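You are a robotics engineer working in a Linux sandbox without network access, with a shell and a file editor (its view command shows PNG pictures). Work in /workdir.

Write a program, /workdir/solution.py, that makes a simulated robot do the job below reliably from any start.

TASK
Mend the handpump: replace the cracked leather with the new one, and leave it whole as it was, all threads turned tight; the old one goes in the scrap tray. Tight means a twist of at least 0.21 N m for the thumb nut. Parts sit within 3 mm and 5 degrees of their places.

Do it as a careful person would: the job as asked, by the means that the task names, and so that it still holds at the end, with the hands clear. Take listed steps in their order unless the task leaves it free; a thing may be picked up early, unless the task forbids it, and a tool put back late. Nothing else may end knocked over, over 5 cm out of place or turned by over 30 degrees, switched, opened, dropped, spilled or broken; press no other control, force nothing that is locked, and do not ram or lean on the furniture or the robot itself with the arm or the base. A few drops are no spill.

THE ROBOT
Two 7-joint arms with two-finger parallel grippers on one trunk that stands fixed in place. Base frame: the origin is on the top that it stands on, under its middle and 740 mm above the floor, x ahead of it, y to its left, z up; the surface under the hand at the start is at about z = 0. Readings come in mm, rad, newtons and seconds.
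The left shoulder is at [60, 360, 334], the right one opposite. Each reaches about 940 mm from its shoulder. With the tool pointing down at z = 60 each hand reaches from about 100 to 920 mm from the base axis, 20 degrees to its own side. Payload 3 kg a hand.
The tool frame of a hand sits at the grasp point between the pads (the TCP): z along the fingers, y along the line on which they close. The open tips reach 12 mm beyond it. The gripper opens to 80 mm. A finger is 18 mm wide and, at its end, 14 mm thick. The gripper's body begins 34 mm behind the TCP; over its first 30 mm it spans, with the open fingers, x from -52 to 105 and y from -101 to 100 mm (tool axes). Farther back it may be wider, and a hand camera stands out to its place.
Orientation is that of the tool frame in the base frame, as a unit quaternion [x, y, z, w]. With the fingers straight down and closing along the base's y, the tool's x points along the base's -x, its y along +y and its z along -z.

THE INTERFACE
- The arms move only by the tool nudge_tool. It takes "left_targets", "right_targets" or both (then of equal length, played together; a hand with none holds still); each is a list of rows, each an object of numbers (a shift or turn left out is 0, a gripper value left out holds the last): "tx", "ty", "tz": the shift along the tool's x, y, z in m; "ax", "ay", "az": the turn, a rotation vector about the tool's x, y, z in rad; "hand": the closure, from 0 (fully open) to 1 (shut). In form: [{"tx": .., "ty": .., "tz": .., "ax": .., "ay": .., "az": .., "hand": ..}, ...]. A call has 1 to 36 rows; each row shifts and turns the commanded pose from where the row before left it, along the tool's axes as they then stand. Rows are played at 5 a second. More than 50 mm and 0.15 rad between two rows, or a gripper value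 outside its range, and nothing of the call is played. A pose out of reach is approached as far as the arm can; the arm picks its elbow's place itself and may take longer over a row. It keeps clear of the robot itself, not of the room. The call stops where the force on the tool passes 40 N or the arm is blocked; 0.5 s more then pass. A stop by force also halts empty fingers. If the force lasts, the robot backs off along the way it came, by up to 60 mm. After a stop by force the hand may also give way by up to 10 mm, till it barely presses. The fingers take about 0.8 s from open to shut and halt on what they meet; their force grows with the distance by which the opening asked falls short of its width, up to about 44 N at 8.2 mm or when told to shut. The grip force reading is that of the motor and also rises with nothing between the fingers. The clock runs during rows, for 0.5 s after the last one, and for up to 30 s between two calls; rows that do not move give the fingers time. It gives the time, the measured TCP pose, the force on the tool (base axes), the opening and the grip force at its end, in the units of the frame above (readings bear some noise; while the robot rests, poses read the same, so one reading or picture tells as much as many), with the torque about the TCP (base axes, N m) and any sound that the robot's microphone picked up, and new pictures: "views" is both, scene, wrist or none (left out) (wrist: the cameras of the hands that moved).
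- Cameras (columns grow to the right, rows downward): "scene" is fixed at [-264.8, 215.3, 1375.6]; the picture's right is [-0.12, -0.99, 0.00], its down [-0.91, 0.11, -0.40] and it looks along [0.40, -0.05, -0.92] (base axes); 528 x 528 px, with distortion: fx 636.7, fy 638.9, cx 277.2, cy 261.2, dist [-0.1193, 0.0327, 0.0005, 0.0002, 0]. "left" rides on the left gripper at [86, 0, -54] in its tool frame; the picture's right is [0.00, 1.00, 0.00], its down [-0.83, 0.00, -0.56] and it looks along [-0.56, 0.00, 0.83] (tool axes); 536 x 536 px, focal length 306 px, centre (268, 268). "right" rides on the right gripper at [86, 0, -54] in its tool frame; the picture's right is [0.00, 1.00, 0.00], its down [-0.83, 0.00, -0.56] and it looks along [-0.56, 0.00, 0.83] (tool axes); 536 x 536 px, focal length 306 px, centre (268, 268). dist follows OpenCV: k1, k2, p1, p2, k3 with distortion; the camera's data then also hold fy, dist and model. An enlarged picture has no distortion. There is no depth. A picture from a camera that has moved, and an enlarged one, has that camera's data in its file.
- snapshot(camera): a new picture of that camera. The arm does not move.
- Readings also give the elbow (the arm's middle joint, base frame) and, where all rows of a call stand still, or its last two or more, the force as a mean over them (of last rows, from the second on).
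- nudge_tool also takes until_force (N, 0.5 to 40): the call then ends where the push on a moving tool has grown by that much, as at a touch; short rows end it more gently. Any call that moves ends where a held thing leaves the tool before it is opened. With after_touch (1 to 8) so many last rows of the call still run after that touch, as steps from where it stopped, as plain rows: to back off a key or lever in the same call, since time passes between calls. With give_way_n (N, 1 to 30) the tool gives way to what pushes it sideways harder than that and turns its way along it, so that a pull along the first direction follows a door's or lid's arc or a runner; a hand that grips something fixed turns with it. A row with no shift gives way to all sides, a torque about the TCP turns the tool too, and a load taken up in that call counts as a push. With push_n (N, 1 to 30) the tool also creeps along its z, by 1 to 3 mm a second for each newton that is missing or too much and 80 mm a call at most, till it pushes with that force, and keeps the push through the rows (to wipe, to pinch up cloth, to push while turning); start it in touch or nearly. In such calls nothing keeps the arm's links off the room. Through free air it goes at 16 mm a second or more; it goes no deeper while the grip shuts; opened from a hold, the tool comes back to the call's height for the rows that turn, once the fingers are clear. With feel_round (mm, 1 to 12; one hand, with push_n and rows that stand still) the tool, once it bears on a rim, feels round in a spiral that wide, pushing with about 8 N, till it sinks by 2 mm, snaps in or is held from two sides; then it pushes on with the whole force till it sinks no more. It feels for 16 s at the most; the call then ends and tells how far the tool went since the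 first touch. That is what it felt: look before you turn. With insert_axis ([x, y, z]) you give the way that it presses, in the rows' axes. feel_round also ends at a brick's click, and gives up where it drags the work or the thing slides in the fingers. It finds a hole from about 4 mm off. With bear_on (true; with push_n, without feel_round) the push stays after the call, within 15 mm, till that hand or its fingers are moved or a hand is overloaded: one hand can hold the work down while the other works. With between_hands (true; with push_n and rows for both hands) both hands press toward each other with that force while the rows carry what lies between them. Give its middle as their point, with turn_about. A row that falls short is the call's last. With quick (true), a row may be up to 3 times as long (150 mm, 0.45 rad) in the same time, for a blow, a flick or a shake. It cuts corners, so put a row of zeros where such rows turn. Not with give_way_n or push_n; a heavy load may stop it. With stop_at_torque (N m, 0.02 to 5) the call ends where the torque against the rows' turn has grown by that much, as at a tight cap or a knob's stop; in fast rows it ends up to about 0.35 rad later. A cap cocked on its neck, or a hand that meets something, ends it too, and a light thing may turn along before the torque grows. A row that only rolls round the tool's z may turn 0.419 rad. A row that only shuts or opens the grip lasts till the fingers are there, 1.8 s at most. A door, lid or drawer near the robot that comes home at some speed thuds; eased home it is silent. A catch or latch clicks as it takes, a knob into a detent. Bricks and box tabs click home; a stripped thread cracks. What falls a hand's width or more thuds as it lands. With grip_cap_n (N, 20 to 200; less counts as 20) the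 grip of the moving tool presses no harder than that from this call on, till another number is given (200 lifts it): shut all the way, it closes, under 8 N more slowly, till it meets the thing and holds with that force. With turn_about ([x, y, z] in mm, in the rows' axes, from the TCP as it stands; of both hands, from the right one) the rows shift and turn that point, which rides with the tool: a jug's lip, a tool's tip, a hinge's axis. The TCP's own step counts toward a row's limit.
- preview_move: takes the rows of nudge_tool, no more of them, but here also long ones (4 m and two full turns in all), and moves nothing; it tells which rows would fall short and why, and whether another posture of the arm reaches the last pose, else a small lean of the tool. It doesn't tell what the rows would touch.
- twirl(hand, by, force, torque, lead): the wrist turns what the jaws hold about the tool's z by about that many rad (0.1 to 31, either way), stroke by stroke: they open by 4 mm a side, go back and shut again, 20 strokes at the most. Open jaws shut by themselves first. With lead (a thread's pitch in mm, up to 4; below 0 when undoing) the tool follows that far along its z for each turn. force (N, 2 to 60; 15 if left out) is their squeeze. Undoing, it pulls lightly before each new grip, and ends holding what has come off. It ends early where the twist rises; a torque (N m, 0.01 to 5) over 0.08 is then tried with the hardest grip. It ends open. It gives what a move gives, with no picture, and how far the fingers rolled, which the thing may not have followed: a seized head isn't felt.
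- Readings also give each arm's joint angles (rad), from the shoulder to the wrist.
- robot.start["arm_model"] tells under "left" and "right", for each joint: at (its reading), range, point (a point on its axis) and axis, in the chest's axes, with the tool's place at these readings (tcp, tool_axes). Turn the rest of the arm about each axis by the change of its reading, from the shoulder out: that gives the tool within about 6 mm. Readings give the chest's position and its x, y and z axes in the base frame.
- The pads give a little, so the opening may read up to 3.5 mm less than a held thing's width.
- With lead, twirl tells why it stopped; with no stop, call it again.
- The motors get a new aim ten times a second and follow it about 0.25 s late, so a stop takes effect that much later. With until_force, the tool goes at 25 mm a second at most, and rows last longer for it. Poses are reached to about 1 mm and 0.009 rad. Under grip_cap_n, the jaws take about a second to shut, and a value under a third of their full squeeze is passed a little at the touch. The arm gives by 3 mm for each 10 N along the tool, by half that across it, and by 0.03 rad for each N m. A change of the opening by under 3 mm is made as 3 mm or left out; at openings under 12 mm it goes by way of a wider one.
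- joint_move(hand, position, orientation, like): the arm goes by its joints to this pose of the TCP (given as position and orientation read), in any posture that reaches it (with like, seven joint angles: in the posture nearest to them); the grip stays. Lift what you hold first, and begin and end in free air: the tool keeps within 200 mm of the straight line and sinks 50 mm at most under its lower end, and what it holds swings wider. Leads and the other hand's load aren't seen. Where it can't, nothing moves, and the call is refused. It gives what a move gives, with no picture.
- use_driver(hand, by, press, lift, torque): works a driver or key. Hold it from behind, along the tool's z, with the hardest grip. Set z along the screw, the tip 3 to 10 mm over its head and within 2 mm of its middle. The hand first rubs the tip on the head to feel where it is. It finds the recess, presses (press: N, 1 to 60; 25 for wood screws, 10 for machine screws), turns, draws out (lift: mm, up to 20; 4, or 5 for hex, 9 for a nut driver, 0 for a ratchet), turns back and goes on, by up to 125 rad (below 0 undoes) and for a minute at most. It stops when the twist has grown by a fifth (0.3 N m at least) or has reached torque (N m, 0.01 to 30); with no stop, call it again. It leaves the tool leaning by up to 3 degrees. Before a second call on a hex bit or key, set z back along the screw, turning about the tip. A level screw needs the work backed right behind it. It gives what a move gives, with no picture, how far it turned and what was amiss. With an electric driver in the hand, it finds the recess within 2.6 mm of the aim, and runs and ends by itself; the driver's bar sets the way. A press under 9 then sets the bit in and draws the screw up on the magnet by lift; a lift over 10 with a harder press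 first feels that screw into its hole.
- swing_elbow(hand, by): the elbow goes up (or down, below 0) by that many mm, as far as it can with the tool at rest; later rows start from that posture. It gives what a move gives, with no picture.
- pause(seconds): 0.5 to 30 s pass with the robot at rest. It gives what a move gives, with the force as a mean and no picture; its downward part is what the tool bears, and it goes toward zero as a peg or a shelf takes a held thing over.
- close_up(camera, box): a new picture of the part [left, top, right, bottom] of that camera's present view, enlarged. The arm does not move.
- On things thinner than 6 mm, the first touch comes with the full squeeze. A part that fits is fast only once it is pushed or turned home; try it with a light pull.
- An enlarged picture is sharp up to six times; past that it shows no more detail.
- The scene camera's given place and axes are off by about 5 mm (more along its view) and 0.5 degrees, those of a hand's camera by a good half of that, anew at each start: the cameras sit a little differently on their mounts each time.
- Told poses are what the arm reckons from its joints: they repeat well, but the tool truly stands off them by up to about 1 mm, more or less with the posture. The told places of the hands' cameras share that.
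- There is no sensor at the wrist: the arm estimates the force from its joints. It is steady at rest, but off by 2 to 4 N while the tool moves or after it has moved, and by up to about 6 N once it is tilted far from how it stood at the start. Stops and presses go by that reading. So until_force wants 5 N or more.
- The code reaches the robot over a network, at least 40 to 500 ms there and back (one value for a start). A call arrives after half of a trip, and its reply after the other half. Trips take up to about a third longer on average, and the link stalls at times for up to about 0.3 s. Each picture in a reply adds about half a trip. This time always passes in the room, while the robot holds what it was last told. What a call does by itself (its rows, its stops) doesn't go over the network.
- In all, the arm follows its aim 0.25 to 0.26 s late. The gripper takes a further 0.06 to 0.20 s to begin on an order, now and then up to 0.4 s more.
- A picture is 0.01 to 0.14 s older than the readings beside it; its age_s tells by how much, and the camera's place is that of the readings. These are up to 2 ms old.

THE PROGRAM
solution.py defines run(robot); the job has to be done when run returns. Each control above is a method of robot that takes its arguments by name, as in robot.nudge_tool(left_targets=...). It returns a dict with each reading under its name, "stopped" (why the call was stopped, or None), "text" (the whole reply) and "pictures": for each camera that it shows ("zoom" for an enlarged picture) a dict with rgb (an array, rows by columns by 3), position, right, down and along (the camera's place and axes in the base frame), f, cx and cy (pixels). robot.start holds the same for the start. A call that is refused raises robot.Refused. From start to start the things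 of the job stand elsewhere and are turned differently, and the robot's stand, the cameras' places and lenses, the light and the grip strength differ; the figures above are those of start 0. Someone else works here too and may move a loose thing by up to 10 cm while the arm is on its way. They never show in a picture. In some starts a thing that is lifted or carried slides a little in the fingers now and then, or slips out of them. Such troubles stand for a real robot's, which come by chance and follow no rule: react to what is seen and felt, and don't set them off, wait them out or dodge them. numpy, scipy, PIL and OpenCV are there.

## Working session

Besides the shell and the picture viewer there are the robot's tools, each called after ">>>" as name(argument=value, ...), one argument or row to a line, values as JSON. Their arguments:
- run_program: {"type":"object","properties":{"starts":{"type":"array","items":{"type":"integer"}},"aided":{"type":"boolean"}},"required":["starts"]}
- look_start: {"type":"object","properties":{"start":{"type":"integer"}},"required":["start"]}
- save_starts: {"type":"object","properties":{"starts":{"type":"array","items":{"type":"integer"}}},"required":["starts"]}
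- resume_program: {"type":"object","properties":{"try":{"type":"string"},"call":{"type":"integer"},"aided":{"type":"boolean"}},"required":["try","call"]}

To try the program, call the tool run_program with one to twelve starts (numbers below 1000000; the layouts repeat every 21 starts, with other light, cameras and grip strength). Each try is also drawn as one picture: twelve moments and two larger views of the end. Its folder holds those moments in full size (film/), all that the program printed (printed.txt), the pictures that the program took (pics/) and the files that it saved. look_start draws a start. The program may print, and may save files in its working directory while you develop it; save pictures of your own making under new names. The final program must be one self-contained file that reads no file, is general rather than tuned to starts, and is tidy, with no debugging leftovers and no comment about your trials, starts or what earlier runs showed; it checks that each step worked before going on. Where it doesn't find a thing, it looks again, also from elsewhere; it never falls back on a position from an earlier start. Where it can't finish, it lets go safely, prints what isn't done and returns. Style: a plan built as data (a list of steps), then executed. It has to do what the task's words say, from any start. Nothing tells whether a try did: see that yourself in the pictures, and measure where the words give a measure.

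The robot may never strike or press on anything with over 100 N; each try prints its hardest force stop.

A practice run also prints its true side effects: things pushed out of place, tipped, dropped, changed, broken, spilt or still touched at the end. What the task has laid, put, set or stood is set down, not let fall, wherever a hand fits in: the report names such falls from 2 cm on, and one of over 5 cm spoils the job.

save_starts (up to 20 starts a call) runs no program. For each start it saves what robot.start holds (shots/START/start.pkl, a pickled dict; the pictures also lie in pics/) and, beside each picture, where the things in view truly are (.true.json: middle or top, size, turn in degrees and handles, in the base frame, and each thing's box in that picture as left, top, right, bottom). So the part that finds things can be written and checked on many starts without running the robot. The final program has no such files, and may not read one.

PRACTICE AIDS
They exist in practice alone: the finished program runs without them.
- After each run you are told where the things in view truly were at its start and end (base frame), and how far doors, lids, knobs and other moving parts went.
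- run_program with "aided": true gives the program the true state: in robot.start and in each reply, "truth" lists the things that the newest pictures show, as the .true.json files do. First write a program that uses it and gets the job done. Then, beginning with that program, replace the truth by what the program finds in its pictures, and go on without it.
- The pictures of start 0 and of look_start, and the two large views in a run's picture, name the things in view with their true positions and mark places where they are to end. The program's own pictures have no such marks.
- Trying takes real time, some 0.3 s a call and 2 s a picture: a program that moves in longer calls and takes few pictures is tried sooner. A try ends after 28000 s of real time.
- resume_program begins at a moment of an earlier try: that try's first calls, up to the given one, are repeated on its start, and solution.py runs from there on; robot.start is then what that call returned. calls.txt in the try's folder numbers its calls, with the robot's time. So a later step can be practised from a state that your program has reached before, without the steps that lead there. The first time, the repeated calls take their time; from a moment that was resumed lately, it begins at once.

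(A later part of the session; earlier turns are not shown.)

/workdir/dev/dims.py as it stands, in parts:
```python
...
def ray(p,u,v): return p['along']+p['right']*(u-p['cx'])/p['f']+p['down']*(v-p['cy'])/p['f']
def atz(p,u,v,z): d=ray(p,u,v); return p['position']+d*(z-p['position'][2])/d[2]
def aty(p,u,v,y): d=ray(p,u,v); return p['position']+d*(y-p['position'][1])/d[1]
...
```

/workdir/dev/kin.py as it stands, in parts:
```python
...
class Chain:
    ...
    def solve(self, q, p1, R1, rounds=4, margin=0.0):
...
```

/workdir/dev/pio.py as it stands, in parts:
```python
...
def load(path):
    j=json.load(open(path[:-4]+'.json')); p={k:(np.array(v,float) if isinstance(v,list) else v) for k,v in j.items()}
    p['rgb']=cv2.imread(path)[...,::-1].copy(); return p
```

View /workdir/dev/v.jpg

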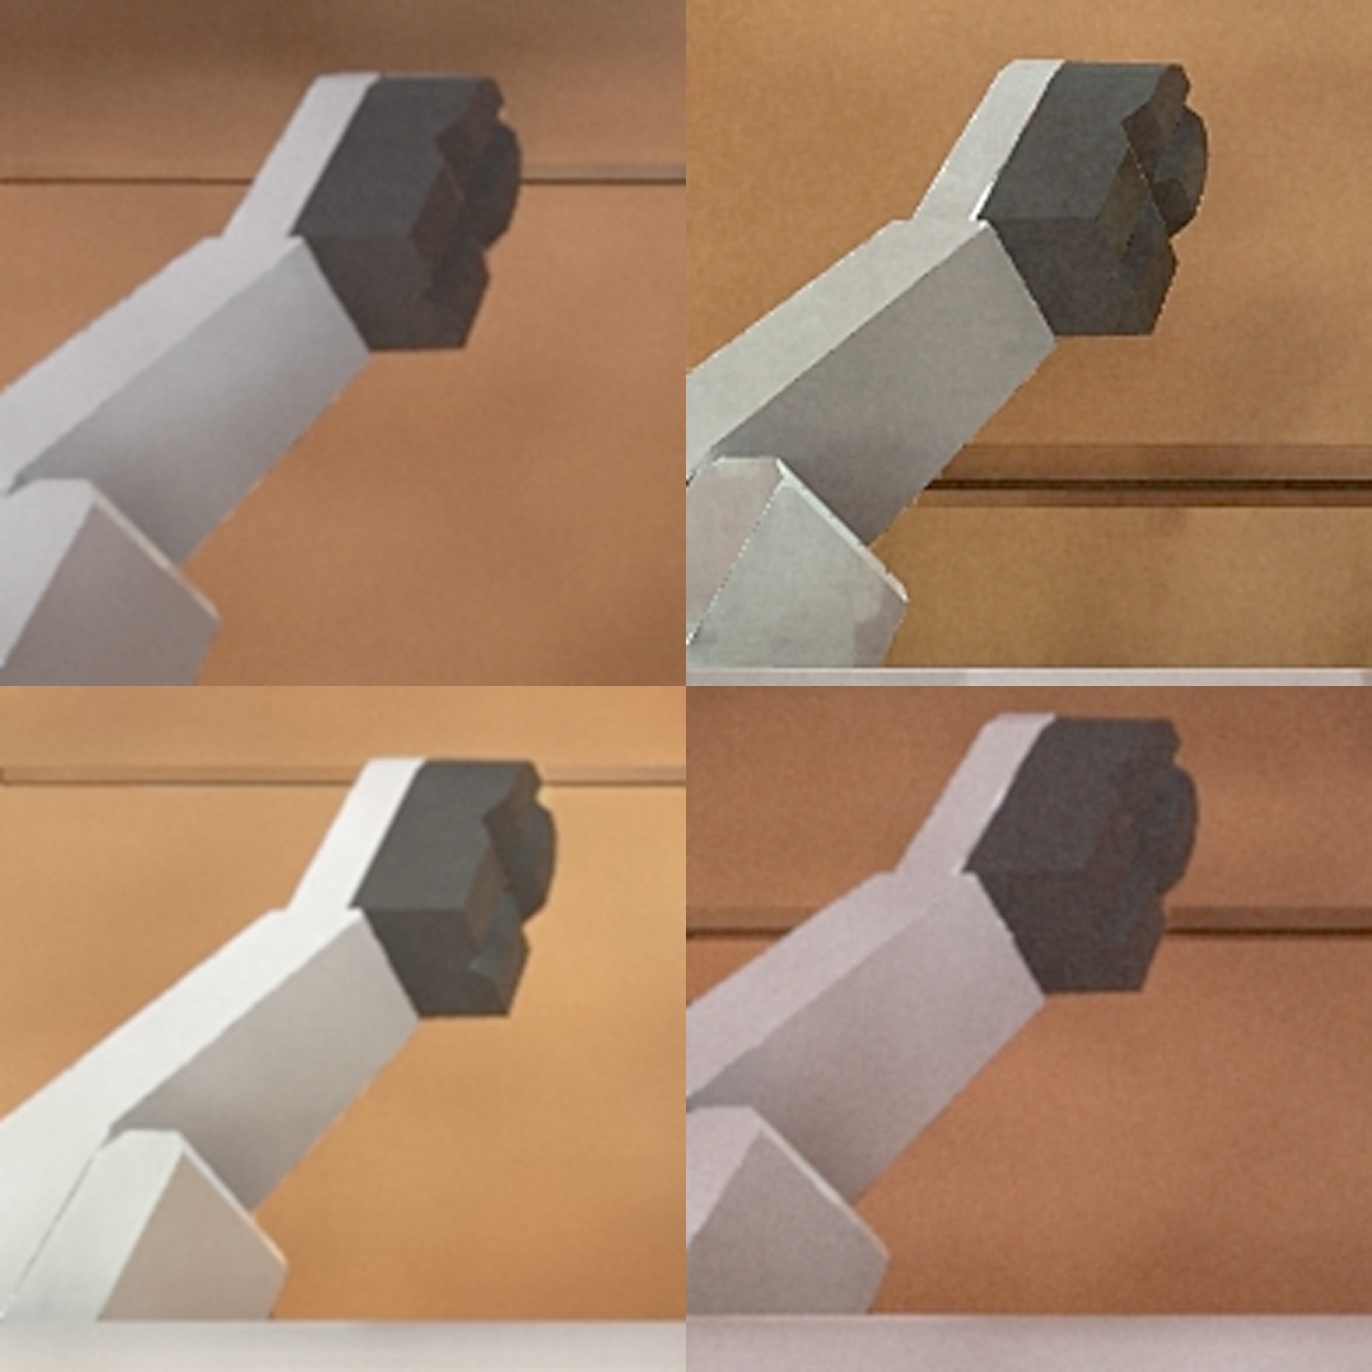

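```bash
cd /workdir; mkdir -p src; cat > src/a_geometry.py <<'E'
"""Mend the handpump.

Both thumb nuts are undone and laid on the bench, the pump is lifted off, the cracked leather goes
to the scrap tray and the new one onto the studs; then the pump and the nuts go back and the nuts
are turned tight.  Lengths are in mm and angles in degrees, except joint angles (rad).

A pose is a 4 x 4 matrix.  A stance is a pose of the tool whose jaws close level, written as
(x, y, z, azimuth, lean): the tool's x points to the azimuth, and the wrist leans that way.
"""
import itertools
from collections import namedtuple

import cv2
import numpy as np
from scipy.spatial.transform import Rotation

UP = np.array([0., 0., 1.])
SIDES = ('left', 'right')


class Trouble(Exception):
    """An attempt did not work out."""


# ---------------------------------------------------------------------------------------- geometry

def unit(v):
    return np.asarray(v, float) / np.linalg.norm(v, axis=-1, keepdims=True)


def wrap(angle):
    return (angle + 180.) % 360. - 180.


def heading(angle):
    return np.array([np.cos(np.radians(angle)), np.sin(np.radians(angle)), 0.])


def turn(axis, angle):
    return Rotation.from_euler(axis, angle, degrees=True).as_matrix()


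def pose(place=(0, 0, 0), axes=np.eye(3)):
    T = np.eye(4)
    T[:3, :3], T[:3, 3] = axes, place
    return T


def level(x, y, z, yaw=0.):
    return pose((x, y, z), turn('z', yaw))


def inverse(T):
    return pose(-T[:3, :3].T @ T[:3, 3], T[:3, :3].T)


def apply(T, points):
    return np.asarray(points, float) @ T[:3, :3].T + T[:3, 3]


def yaw_of(T):
    return np.degrees(np.arctan2(T[1, 0], T[0, 0]))


def tilt_of(T):
    return np.degrees(np.arccos(np.clip(T[2, 2], -1, 1)))


def apart(A, B):
    """Distance and angle between two poses."""
    angle = Rotation.from_matrix(A[:3, :3].T @ B[:3, :3]).magnitude()
    return np.linalg.norm(A[:3, 3] - B[:3, 3]), np.degrees(angle)


def stance(place, azimuth, lean):
    return np.array([*place, azimuth, lean], float)


def tool_pose(s):
    return pose(s[:3], turn('z', s[3]) @ turn('y', s[4]) @ np.diag([1., -1., -1.]))


def stance_of(T, near=0.):
    azimuth = near + wrap(np.degrees(np.arctan2(T[0, 1], -T[1, 1])) - near)
    return stance(T[:3, 3], azimuth, np.degrees(np.arctan2(-T[:3, 2] @ heading(azimuth), -T[2, 2])))


def shifted(s, by):
    return s + np.r_[by, 0., 0.]


def backed(s, distance):
    return shifted(s, -distance * tool_pose(s)[:3, 2])


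def dense(way, step=20., swing=8.):
    """The stances of a way at most `step` and `swing` apart."""
    out = [way[0]]
    for a, b in zip(way, way[1:]):
        n = int(np.ceil(max(np.linalg.norm((b - a)[:3]) / step, np.linalg.norm((b - a)[3:]) / swing, 1e-3)))
        out += list(np.linspace(a, b, n + 1)[1:])
    return out


# A solid is a rectangle with round corners, drawn out along its z and swollen on all sides.
Solid = namedtuple('Solid', 'pose half corner swell')


def block(low, high, corner=0., axes=np.eye(3)):
    low, high = np.array(low, float), np.array(high, float)
    return Solid(pose((low + high) / 2, axes), (high - low) / 2, corner, 0.)


def post(x, y, radius, low, high):
    return block((x - radius, y - radius, low), (x + radius, y + radius, high), radius)


def rod(a, b, radius):
    a, b = np.array(a, float), np.array(b, float)
    axes = Rotation.align_vectors([unit(b - a)], [UP])[0].as_matrix()
    return Solid(pose((a + b) / 2, axes), np.array([radius, radius, np.linalg.norm(b - a) / 2]), radius, 0.)


def ball(centre, radius):
    return Solid(pose(centre), np.zeros(3), 0., radius)


def placed(T, solids, swell=0.):
    return [Solid(T @ s.pose, s.half, s.corner, s.swell + swell) for s in solids]


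class Solids:
    """Distances from many points to the nearest of many solids."""

    def __init__(self, solids):
        poses = np.array([s.pose for s in solids], np.float32)
        self.axes = poses[:, :3, :3].transpose(1, 2, 0).reshape(3, -1)
        self.shift = np.einsum('ki,kij->jk', poses[:, :3, 3], poses[:, :3, :3]).reshape(-1)
        self.corner = np.array([s.corner for s in solids], np.float32)
        self.swell = np.array([s.swell for s in solids], np.float32)
        self.core = np.array([s.half - [s.corner, s.corner, 0] for s in solids], np.float32).T

    def distance(self, points):
        local = points.reshape(-1, 3).astype(np.float32) @ self.axes - self.shift
        out = np.maximum(np.abs(local).reshape(len(local), 3, -1) - self.core, 0) ** 2
        side = np.maximum(np.sqrt(out[:, 0] + out[:, 1]) - self.corner, 0)
        return (np.sqrt(side ** 2 + out[:, 2]) - self.swell).min(1).reshape(points.shape[:-1])

    def hide(self, points, eye):
        """Which points lie behind a solid, seen from `eye`."""
        reach = np.linalg.norm(eye - points, axis=1)
        rays, gone = unit(eye - points), np.ones(len(points))
        hidden = np.zeros(len(points), bool)
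        for _ in range(48):
            going = np.flatnonzero(~hidden & (gone < reach - 4))
            if not len(going):
                break
            free = self.distance(points[going] + gone[going, None] * rays[going])
            hidden[going] = free <= 0
            gone[going] += np.maximum(free, 1.5 + gone[going] / 30)
        return hidden

E
cat > src/c_vision.py <<'E'

# ------------------------------------------------------------------------------------------ vision

def bilinear(image, uv):
    uv = (uv - .5).astype(np.float32)
    return cv2.remap(image, uv[..., 0], uv[..., 1], cv2.INTER_LINEAR, borderMode=cv2.BORDER_REPLICATE)


class View:
    """A picture with its camera; the channels are log brightness, redness and yellowness."""

    def __init__(self, picture, camera=None, gain=np.ones(3)):
        self.camera = told_camera(picture) if camera is None else camera
        self.eye = self.camera[:3, 3]
        self.f, self.centre = picture['f'], np.array([picture['cx'], picture['cy']])
        self.rgb = picture['rgb'].astype(np.float32) * gain.astype(np.float32)
        self.size = np.array(self.rgb.shape[1::-1])
        r, g, b = cv2.split(cv2.GaussianBlur(self.rgb, (0, 0), .8))
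        total = r + g + b + 30
        self.channels = np.dstack([np.log(total), (r - g) / total, (g - b) / total])

    def project(self, points):
        local = (points - self.eye) @ self.camera[:3, :3]
        return self.centre + self.f * local[..., :2] / np.maximum(local[..., 2:], 1.)

    def inside(self, uv, border=3.):
        return ((uv > border) & (uv < self.size - border)).all(-1)


def told_camera(picture):
    axes = np.array([picture['right'], picture['down'], picture['along']], float).T
    return pose(picture['position'], Rotation.from_matrix(axes).as_matrix())


def nudged(T, change):
    """The pose shifted along, and turned (in degrees) about, its own axes."""
    return T @ pose(change[:3], Rotation.from_rotvec(change[3:], degrees=True).as_matrix())


class Probe:
    """The edges of a thing that one view should show, each with a line of pixels across it."""

    def __init__(self, view, edges, T, screens=None):
        rows = edges(apply(inverse(T), view.eye))
        points = apply(T, rows[:, :3])
        keep = view.inside(view.project(points))
        if screens is not None:
            keep &= ~screens.hide(apply(T, rows[:, :3] + 2.5 * rows[:, 6:9]), view.eye)
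        self.view, self.rows = view, rows[keep]
        self.pixels = view.f / np.linalg.norm(points[keep] - view.eye, axis=1)

    def scan(self, T, reach, step):
        """Edge strength at offsets (pixels) across each edge, and how the edges move with the pose."""
        def at(pose_, shift=0.):
            return self.view.project(apply(pose_, self.rows[:, :3] + shift))
        uv = at(T)
        along = unit(at(T, .2 * self.rows[:, 3:6]) - uv + 1e-9)
        across = along[:, ::-1] * [1, -1]
        across *= np.where(((at(T, .2 * self.rows[:, 6:9]) - uv) * across).sum(1) < 0, -1, 1)[:, None]
        moves = np.stack([((at(nudged(T, .05 * e)) - uv) * across).sum(1) / .05 for e in np.eye(6)], 1)
        span = max(1, int(round(1.5 / step)))
        offsets = np.arange(-int(reach / step) - span, int(reach / step) + span + 1) * step
        line = uv[:, None] + offsets[:, None] * across[:, None]
        profile = sum(bilinear(self.view.channels, line + k * along[:, None]) for k in (-2, -1, 0, 1, 2)) / 5
        rise = profile[:, 2 * span:] - profile[:, :-2 * span]
        tone = TONES[self.rows[:, 9].astype(int)]
        signed = np.einsum('nsc,nc->ns', rise, tone[:, :3])
        strength = np.maximum(signed + tone[:, 3:] * np.linalg.norm(rise * ANY_TONE, axis=2), 0)
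        return offsets[span:-span], strength * self.view.inside(line[:, span:-span], 1), moves


def capture(probes, T, spans):
    """The pose within +-spans whose edges fall best on those in the pictures."""
    free = np.flatnonzero(spans)
    cells = max(4, int(round(9000 ** (1 / len(free)) / 2)))
    cells = min(cells, 20)
    grid = np.zeros(((2 * cells + 1) ** len(free), 6), np.float32)
    grid[:, free] = list(itertools.product(*[np.linspace(-spans[i], spans[i], 2 * cells + 1) for i in free]))
    score = -.01 * ((grid[:, free] / spans[free]) ** 2).sum(1)
    count = sum(len(p.rows) for p in probes)
    for probe in probes:
        moves = probe.scan(T, 1, 1.)[2]
        reach = min(np.percentile(np.abs(moves) @ spans, 90), 160) + 2
        offsets, strength, _ = probe.scan(T, reach, 1.)
        width = int(max(1., .3 * reach / cells)) * 2 + 1
        soft = cv2.dilate(np.tanh(strength).astype(np.float32), np.ones((1, width)))
        index = np.clip(np.rint(grid @ moves.T.astype(np.float32) - offsets[0]), 0, len(offsets) - 1).astype(int)
        score += soft[np.arange(len(soft)), index].sum(1) / count
    return nudged(T, grid[score.argmax()].astype(float))


Fit = namedtuple('Fit', 'pose share count error')


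def fit(views, edges, guess, spans, slack, screens=None):
    """Refine a pose by the thing's edges.

    `spans` is how far to search and `slack` how far the pose may be expected to stray, both as
    three shifts and three turns in the thing's axes.  The result tells what share of the edges in
    sight was found, and the standard error of each of the six.
    """
    T, spans, slack = guess, np.array(spans, float), np.array(slack, float)

    def probes_at(T):
        probes = [Probe(v, edges, T, screens and screens(T, v)) for v in views]
        return [p for p in probes if len(p.rows)]
    for shrink in ((1., .3) if spans.any() else ()):
        probes = probes_at(T)
        if probes:
            T = capture(probes, T, spans * shrink)
    probes = probes_at(T)
    if sum(len(p.rows) for p in probes) < 12:
        return Fit(T, 0., 0, np.full(6, np.inf))
    for window in (1.2, 1.2, .8, .6, .4, .4, .3, .3):
        found = [nearest_edges(p, T, window) for p in probes]
        miss, moves, weight = (np.concatenate(part) for part in zip(*found))
        stray = inverse(guess) @ T
        stray = np.r_[stray[:3, 3], Rotation.from_matrix(stray[:3, :3]).as_rotvec(degrees=True)]
        normal = moves.T @ (moves * weight[:, None]) + np.diag(slack ** -2)
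        T = nudged(T, np.linalg.solve(normal, moves.T @ (weight * miss) - stray / slack ** 2))
    return Fit(T, np.mean(weight > 0), int(np.sum(weight > 0)), np.sqrt(np.diag(np.linalg.inv(normal))))


def nearest_edges(probe, T, window):
    """Per edge point: the miss in pixels, its change with the pose, and its weight."""
    tolerance = 1.2 + window * probe.pixels
    offsets, strength, moves = probe.scan(T, tolerance.max() + 2, .5)
    low, mid, high = strength[:, :-2], strength[:, 1:-1], strength[:, 2:]
    nearness = np.maximum(1 - (offsets[1:-1] / tolerance[:, None]) ** 2, 0)
    merit = ((mid >= low) & (mid > high) & (mid > .35)) * mid * nearness
    pick = np.arange(len(mid)), merit.argmax(1)
    bend = np.minimum(low[pick] - 2 * mid[pick] + high[pick], -1e-6)
    miss = offsets[1:-1][pick[1]] + .25 * np.clip((low[pick] - high[pick]) / bend, -1, 1)
    noise = np.hypot(.6, .25 * probe.pixels)
    return miss, moves, (merit[pick] > 0) * np.tanh(mid[pick]) * nearness[pick] ** 2 / noise ** 2

E
cat > src/b_edges.py <<'E'

# ------------------------------------------------------------------------------ edges of the things

# An edge is a table of rows: point, tangent, outward direction, tone.  The tone says how the
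# channels of a picture change on the way out, and how much any change at all counts.
DARK, LIGHT, WARM, BRASS, RED, ANY = range(6)
TONES = np.array([[6, 0, 0, 0], [-6, 0, 0, 0], [0, -9, -9, .25], [0, 0, -14, .5], [0, -10, 0, 0], [0, 0, 0, 1.]])
ANY_TONE = np.array([5., 14., 14.])


def edge_rows(points, tangents, outward, tone):
    points = np.asarray(points, float)
    return np.c_[points, np.broadcast_to(tangents, points.shape), np.broadcast_to(outward, points.shape),
                 np.full(len(points), tone)]


def segment(a, b, outward, tone, count=8):
    return edge_rows(np.linspace(a, b, count), unit(np.subtract(b, a)), unit(outward), tone)


def circle(x, y, radius, count, start=0., end=360.):
    """An outline: points and outward normals in the plane z = 0."""
    normals = np.array([heading(a) for a in start + (np.arange(count) + .5) * (end - start) / count])
    return [x, y, 0] + radius * normals, normals


def hull(discs, spacing):
    """The outline of a belt laid anticlockwise round discs (x, y, radius)."""
    def bearing(a, b):
        return np.degrees(np.arctan2(b[1] - a[1], b[0] - a[0]) - np.arccos((a[2] - b[2]) / np.hypot(b[0] - a[0], b[1] - a[1])))
    parts = []
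    for before, a, b in zip(np.roll(discs, 1, 0), discs, np.roll(discs, -1, 0)):
        end = bearing(a, b)
        sweep = (end - bearing(before, a)) % 360
        parts.append(circle(*a, max(1, int(np.radians(sweep) * a[2] / spacing * 1.5)), end - sweep, end))
        ends = [[d[0], d[1], 0] + d[2] * heading(end) for d in (a, b)]
        line = np.linspace(*ends, int(np.linalg.norm(ends[1] - ends[0]) / spacing) + 2)[1:-1]
        parts.append((line, np.broadcast_to(heading(end), line.shape)))
    return tuple(np.concatenate(p) for p in zip(*parts))


def rectangle(x, y, corner, spacing):
    return hull([(i * (x - corner), j * (y - corner), corner) for i, j in ((1, 1), (-1, 1), (-1, -1), (1, -1))], spacing)


def rim(outline, z, tone, way=1.):
    """An outline at the top (way 1) or the bottom (way -1) of a thing."""
    points, normals = outline
    return edge_rows(points + z * UP, np.cross(UP, normals), unit(normals + way * UP), tone)


def silhouette(outline, low, high, eye, tone, ends=(True, True)):
    """The rims that bound an upright prism as seen from `eye`."""
    near = ((eye - outline[0]) * outline[1]).sum(1) > 0
    bottom, top = rim(outline, low, tone, -1.), rim(outline, high, tone)
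    return np.r_[bottom[(near if eye[2] > low else ~near) & ends[0]], top[(~near if eye[2] > high else near) & ends[1]]]


def flanks(a, b, radius, eye, tone, count=6):
    """The two straight outlines of a cylinder from a to b."""
    a, b = np.array(a, float), np.array(b, float)
    axis = unit(b - a)
    sight = eye - a - ((eye - a) @ axis) * axis
    k = radius / np.linalg.norm(sight)
    if k > .8:
        return np.zeros((0, 10))
    normals = [k * unit(sight) + s * np.sqrt(1 - k * k) * np.cross(axis, unit(sight)) for s in (1, -1)]
    return np.concatenate([segment(a + radius * n, b + radius * n, n, tone, count) for n in normals])

E
cat > dev/fingercal.py <<'E'
import sys,pickle,glob; sys.path.insert(0,'dev')
exec(open('src/a_geometry.py').read()); exec(open('src/b_edges.py').read()); exec(open('src/c_vision.py').read())
np.set_printoptions(precision=2,suppress=True,linewidth=200)
def fe(P,w=80):
    X,Z1,Z0,Y1,Y2,Y3,Y4=P
    out=[]
    for s in (1,-1):
        h=w/2
        out+= [segment((X,s*(h+1.5),Z1),(X,s*(h+6.5),Z1),(1,0,1),ANY),
               segment((X,s*(h+Y1),Z1-2),(X,s*(h+Y2),Z0+3),(0,s,0),DARK,12),
               segment((X-2,s*(h+Y3),Z0),(-X+2,s*(h+Y4),Z0),(0,s,0),DARK,12),
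               segment((-X,s*(h+1.5),Z0),(-X,s*(h+6),Z0),(-1,0,-1),ANY)]
    return np.concatenate(out)
data=[]
for i in range(40):
    s=pickle.load(open(f'shots/{i}/start.pkl','rb'))
    for side in SIDES:
        T=pose(s[side+'_position'],Rotation.from_quat(s[side+'_orientation']).as_matrix())
        data.append((View(s['pictures'][side]),T,s[side+'_gripper_width'],s['pictures'][side]['f']))
print(sorted(set(round(d[3]) for d in data)))
M=np.array([inverse(d[1])@d[0].camera for d in data]); print(M.mean(0).round(4),M.std(0).round(4))
v,T,w,_=data[2]
def onx(u,vv,X):
    c=inverse(T)@v.camera; d=c[:3,:3]@np.r_[(np.array([u/3.5,340+vv/3.5])-v.centre)/v.f,1]; return c[:3,3]+d*(X-c[0,3])/d[0]
print([onx(*a) for a in ((380,76,9),(490,78,9),(292,234,9),(415,234,9),(370,349,-9),(466,346,-9),(318,75,9),(205,238,9),(0,385,10),(185,565,-10),(90,480,10))])
P=np.array([9,12,-6,7.7,7.7,7,7.])
for it in range(4):
    R=[];E=[];ms=[]
    for v,T,w,_ in data:
        f=fit([v],lambda e:fe(P),T,[5,5,5,0,0,0],[3,3,3,.25,.25,.25]); d=inverse(T)@f.pose
        R.append(np.r_[d[:3,3],Rotation.from_matrix(d[:3,:3]).as_rotvec(degrees=True),f.share])
        pr=Probe(v,lambda e:fe(P),f.pose); m,mv,wt=nearest_edges(pr,f.pose,.5); m[wt==0]=np.nan; ms.append(m)
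    R=np.array(R); print(P,'mean',R.mean(0),'sd',R.std(0),'minshare',np.sort(R[:,6])[:5]); mm=np.nanmedian(ms,0); print(mm.reshape(2,-1)); break
E
python3 dev/fingercal.py
```

```text
[306]
[[  0.    -0.83  -0.56  86.1 ]
 [  1.     0.    -0.    -0.11]
 [  0.    -0.56   0.83 -54.93]
 [  0.     0.     0.     1.  ]] [[0.   0.   0.   0.57]
 [0.   0.   0.   0.56]
 [0.   0.   0.   0.68]
 [0.   0.   0.   0.  ]]
[array([  9.  , -49.73,   8.57]), array([  9.  , -39.85,   8.36]), array([  9.  , -50.1 ,  -6.48]), array([  9.  , -40.56,  -6.48]), array([ -9.  , -49.47,  -6.2 ]), array([ -9.  , -41.19,  -5.94]), array([  9.  , -55.3 ,   8.68]), array([  9.  , -56.65,  -6.81]), array([ 10.  , -63.86, -18.08]), array([-10.  , -57.02, -21.67]), array([ 10.  , -54.  , -23.83])]
[ 9.  12.  -6.   7.7  7.7  7.   7. ] mean [-0.92 -1.29  0.11 -0.03  0.04  0.03  0.72] sd [2.95 2.17 2.73 0.19 0.11 0.13 0.08] minshare [0.56 0.57 0.57 0.59 0.59]
[[-0.39 -0.15 -0.78 -0.12  0.07 -0.09 -0.3  -0.66 -0.71 -1.62 -0.96 -0.46 -0.4  -0.45 -0.34 -0.3  -0.29 -0.28 -0.21 -0.19  0.31  0.26  0.27  0.4   0.38  0.36  0.35  0.36  0.35  0.38  0.39  0.32
  -0.77 -0.7  -0.61 -0.54 -0.5  -0.46 -0.38 -0.34]
 [-0.74 -0.65 -0.37 -0.59 -0.6  -0.56 -0.41 -0.56 -0.28 -1.2  -0.74 -0.24 -0.2  -0.2  -0.13 -0.11 -0.16 -0.19 -0.17 -0.09  0.27  0.23  0.21  0.22  0.21  0.23  0.25  0.25  0.23  0.28  0.27  0.21
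  -0.51 -0.48 -0.39 -0.34 -0.3  -0.23 -0.18 -0.15]]
```

```bash
cd /workdir; ls; ls dev src runs; wc -l src/* dev/*.py
```

```text
dev
pics
runs
shots
solution.py
src
start0
dev:
dims.py
exp1.py
exp2.py
exp3.py
exp4.py
exp5.py
exp6.py
fingercal.py
geo.py
kin.py
lib0.py
m0.png
m1.png
m2.png
m3.png
mont.py
ortho.py
ov.py
pio.py
reach.py
summ.py
v.jpg

runs:
003_start14
003_start16
004_start14
005_start0
006_start0
007_start0
008_start1
008_start13
008_start15
008_start16
008_start17
008_start18
008_start19
008_start2
008_start3
008_start5
008_start6
008_start9
009_start4

src:
a_geometry.py
b_edges.py
c_vision.py
  162 src/a_geometry.py
   69 src/b_edges.py
  136 src/c_vision.py
   15 dev/dims.py
   16 dev/exp1.py
   16 dev/exp2.py
   24 dev/exp3.py
   28 dev/exp4.py
   15 dev/exp5.py
   20 dev/exp6.py
   33 dev/fingercal.py
   40 dev/geo.py
   85 dev/kin.py
   41 dev/lib0.py
   10 dev/mont.py
   23 dev/ortho.py
   27 dev/ov.py
    4 dev/pio.py
   48 dev/reach.py
   20 dev/summ.py
  832 total
```

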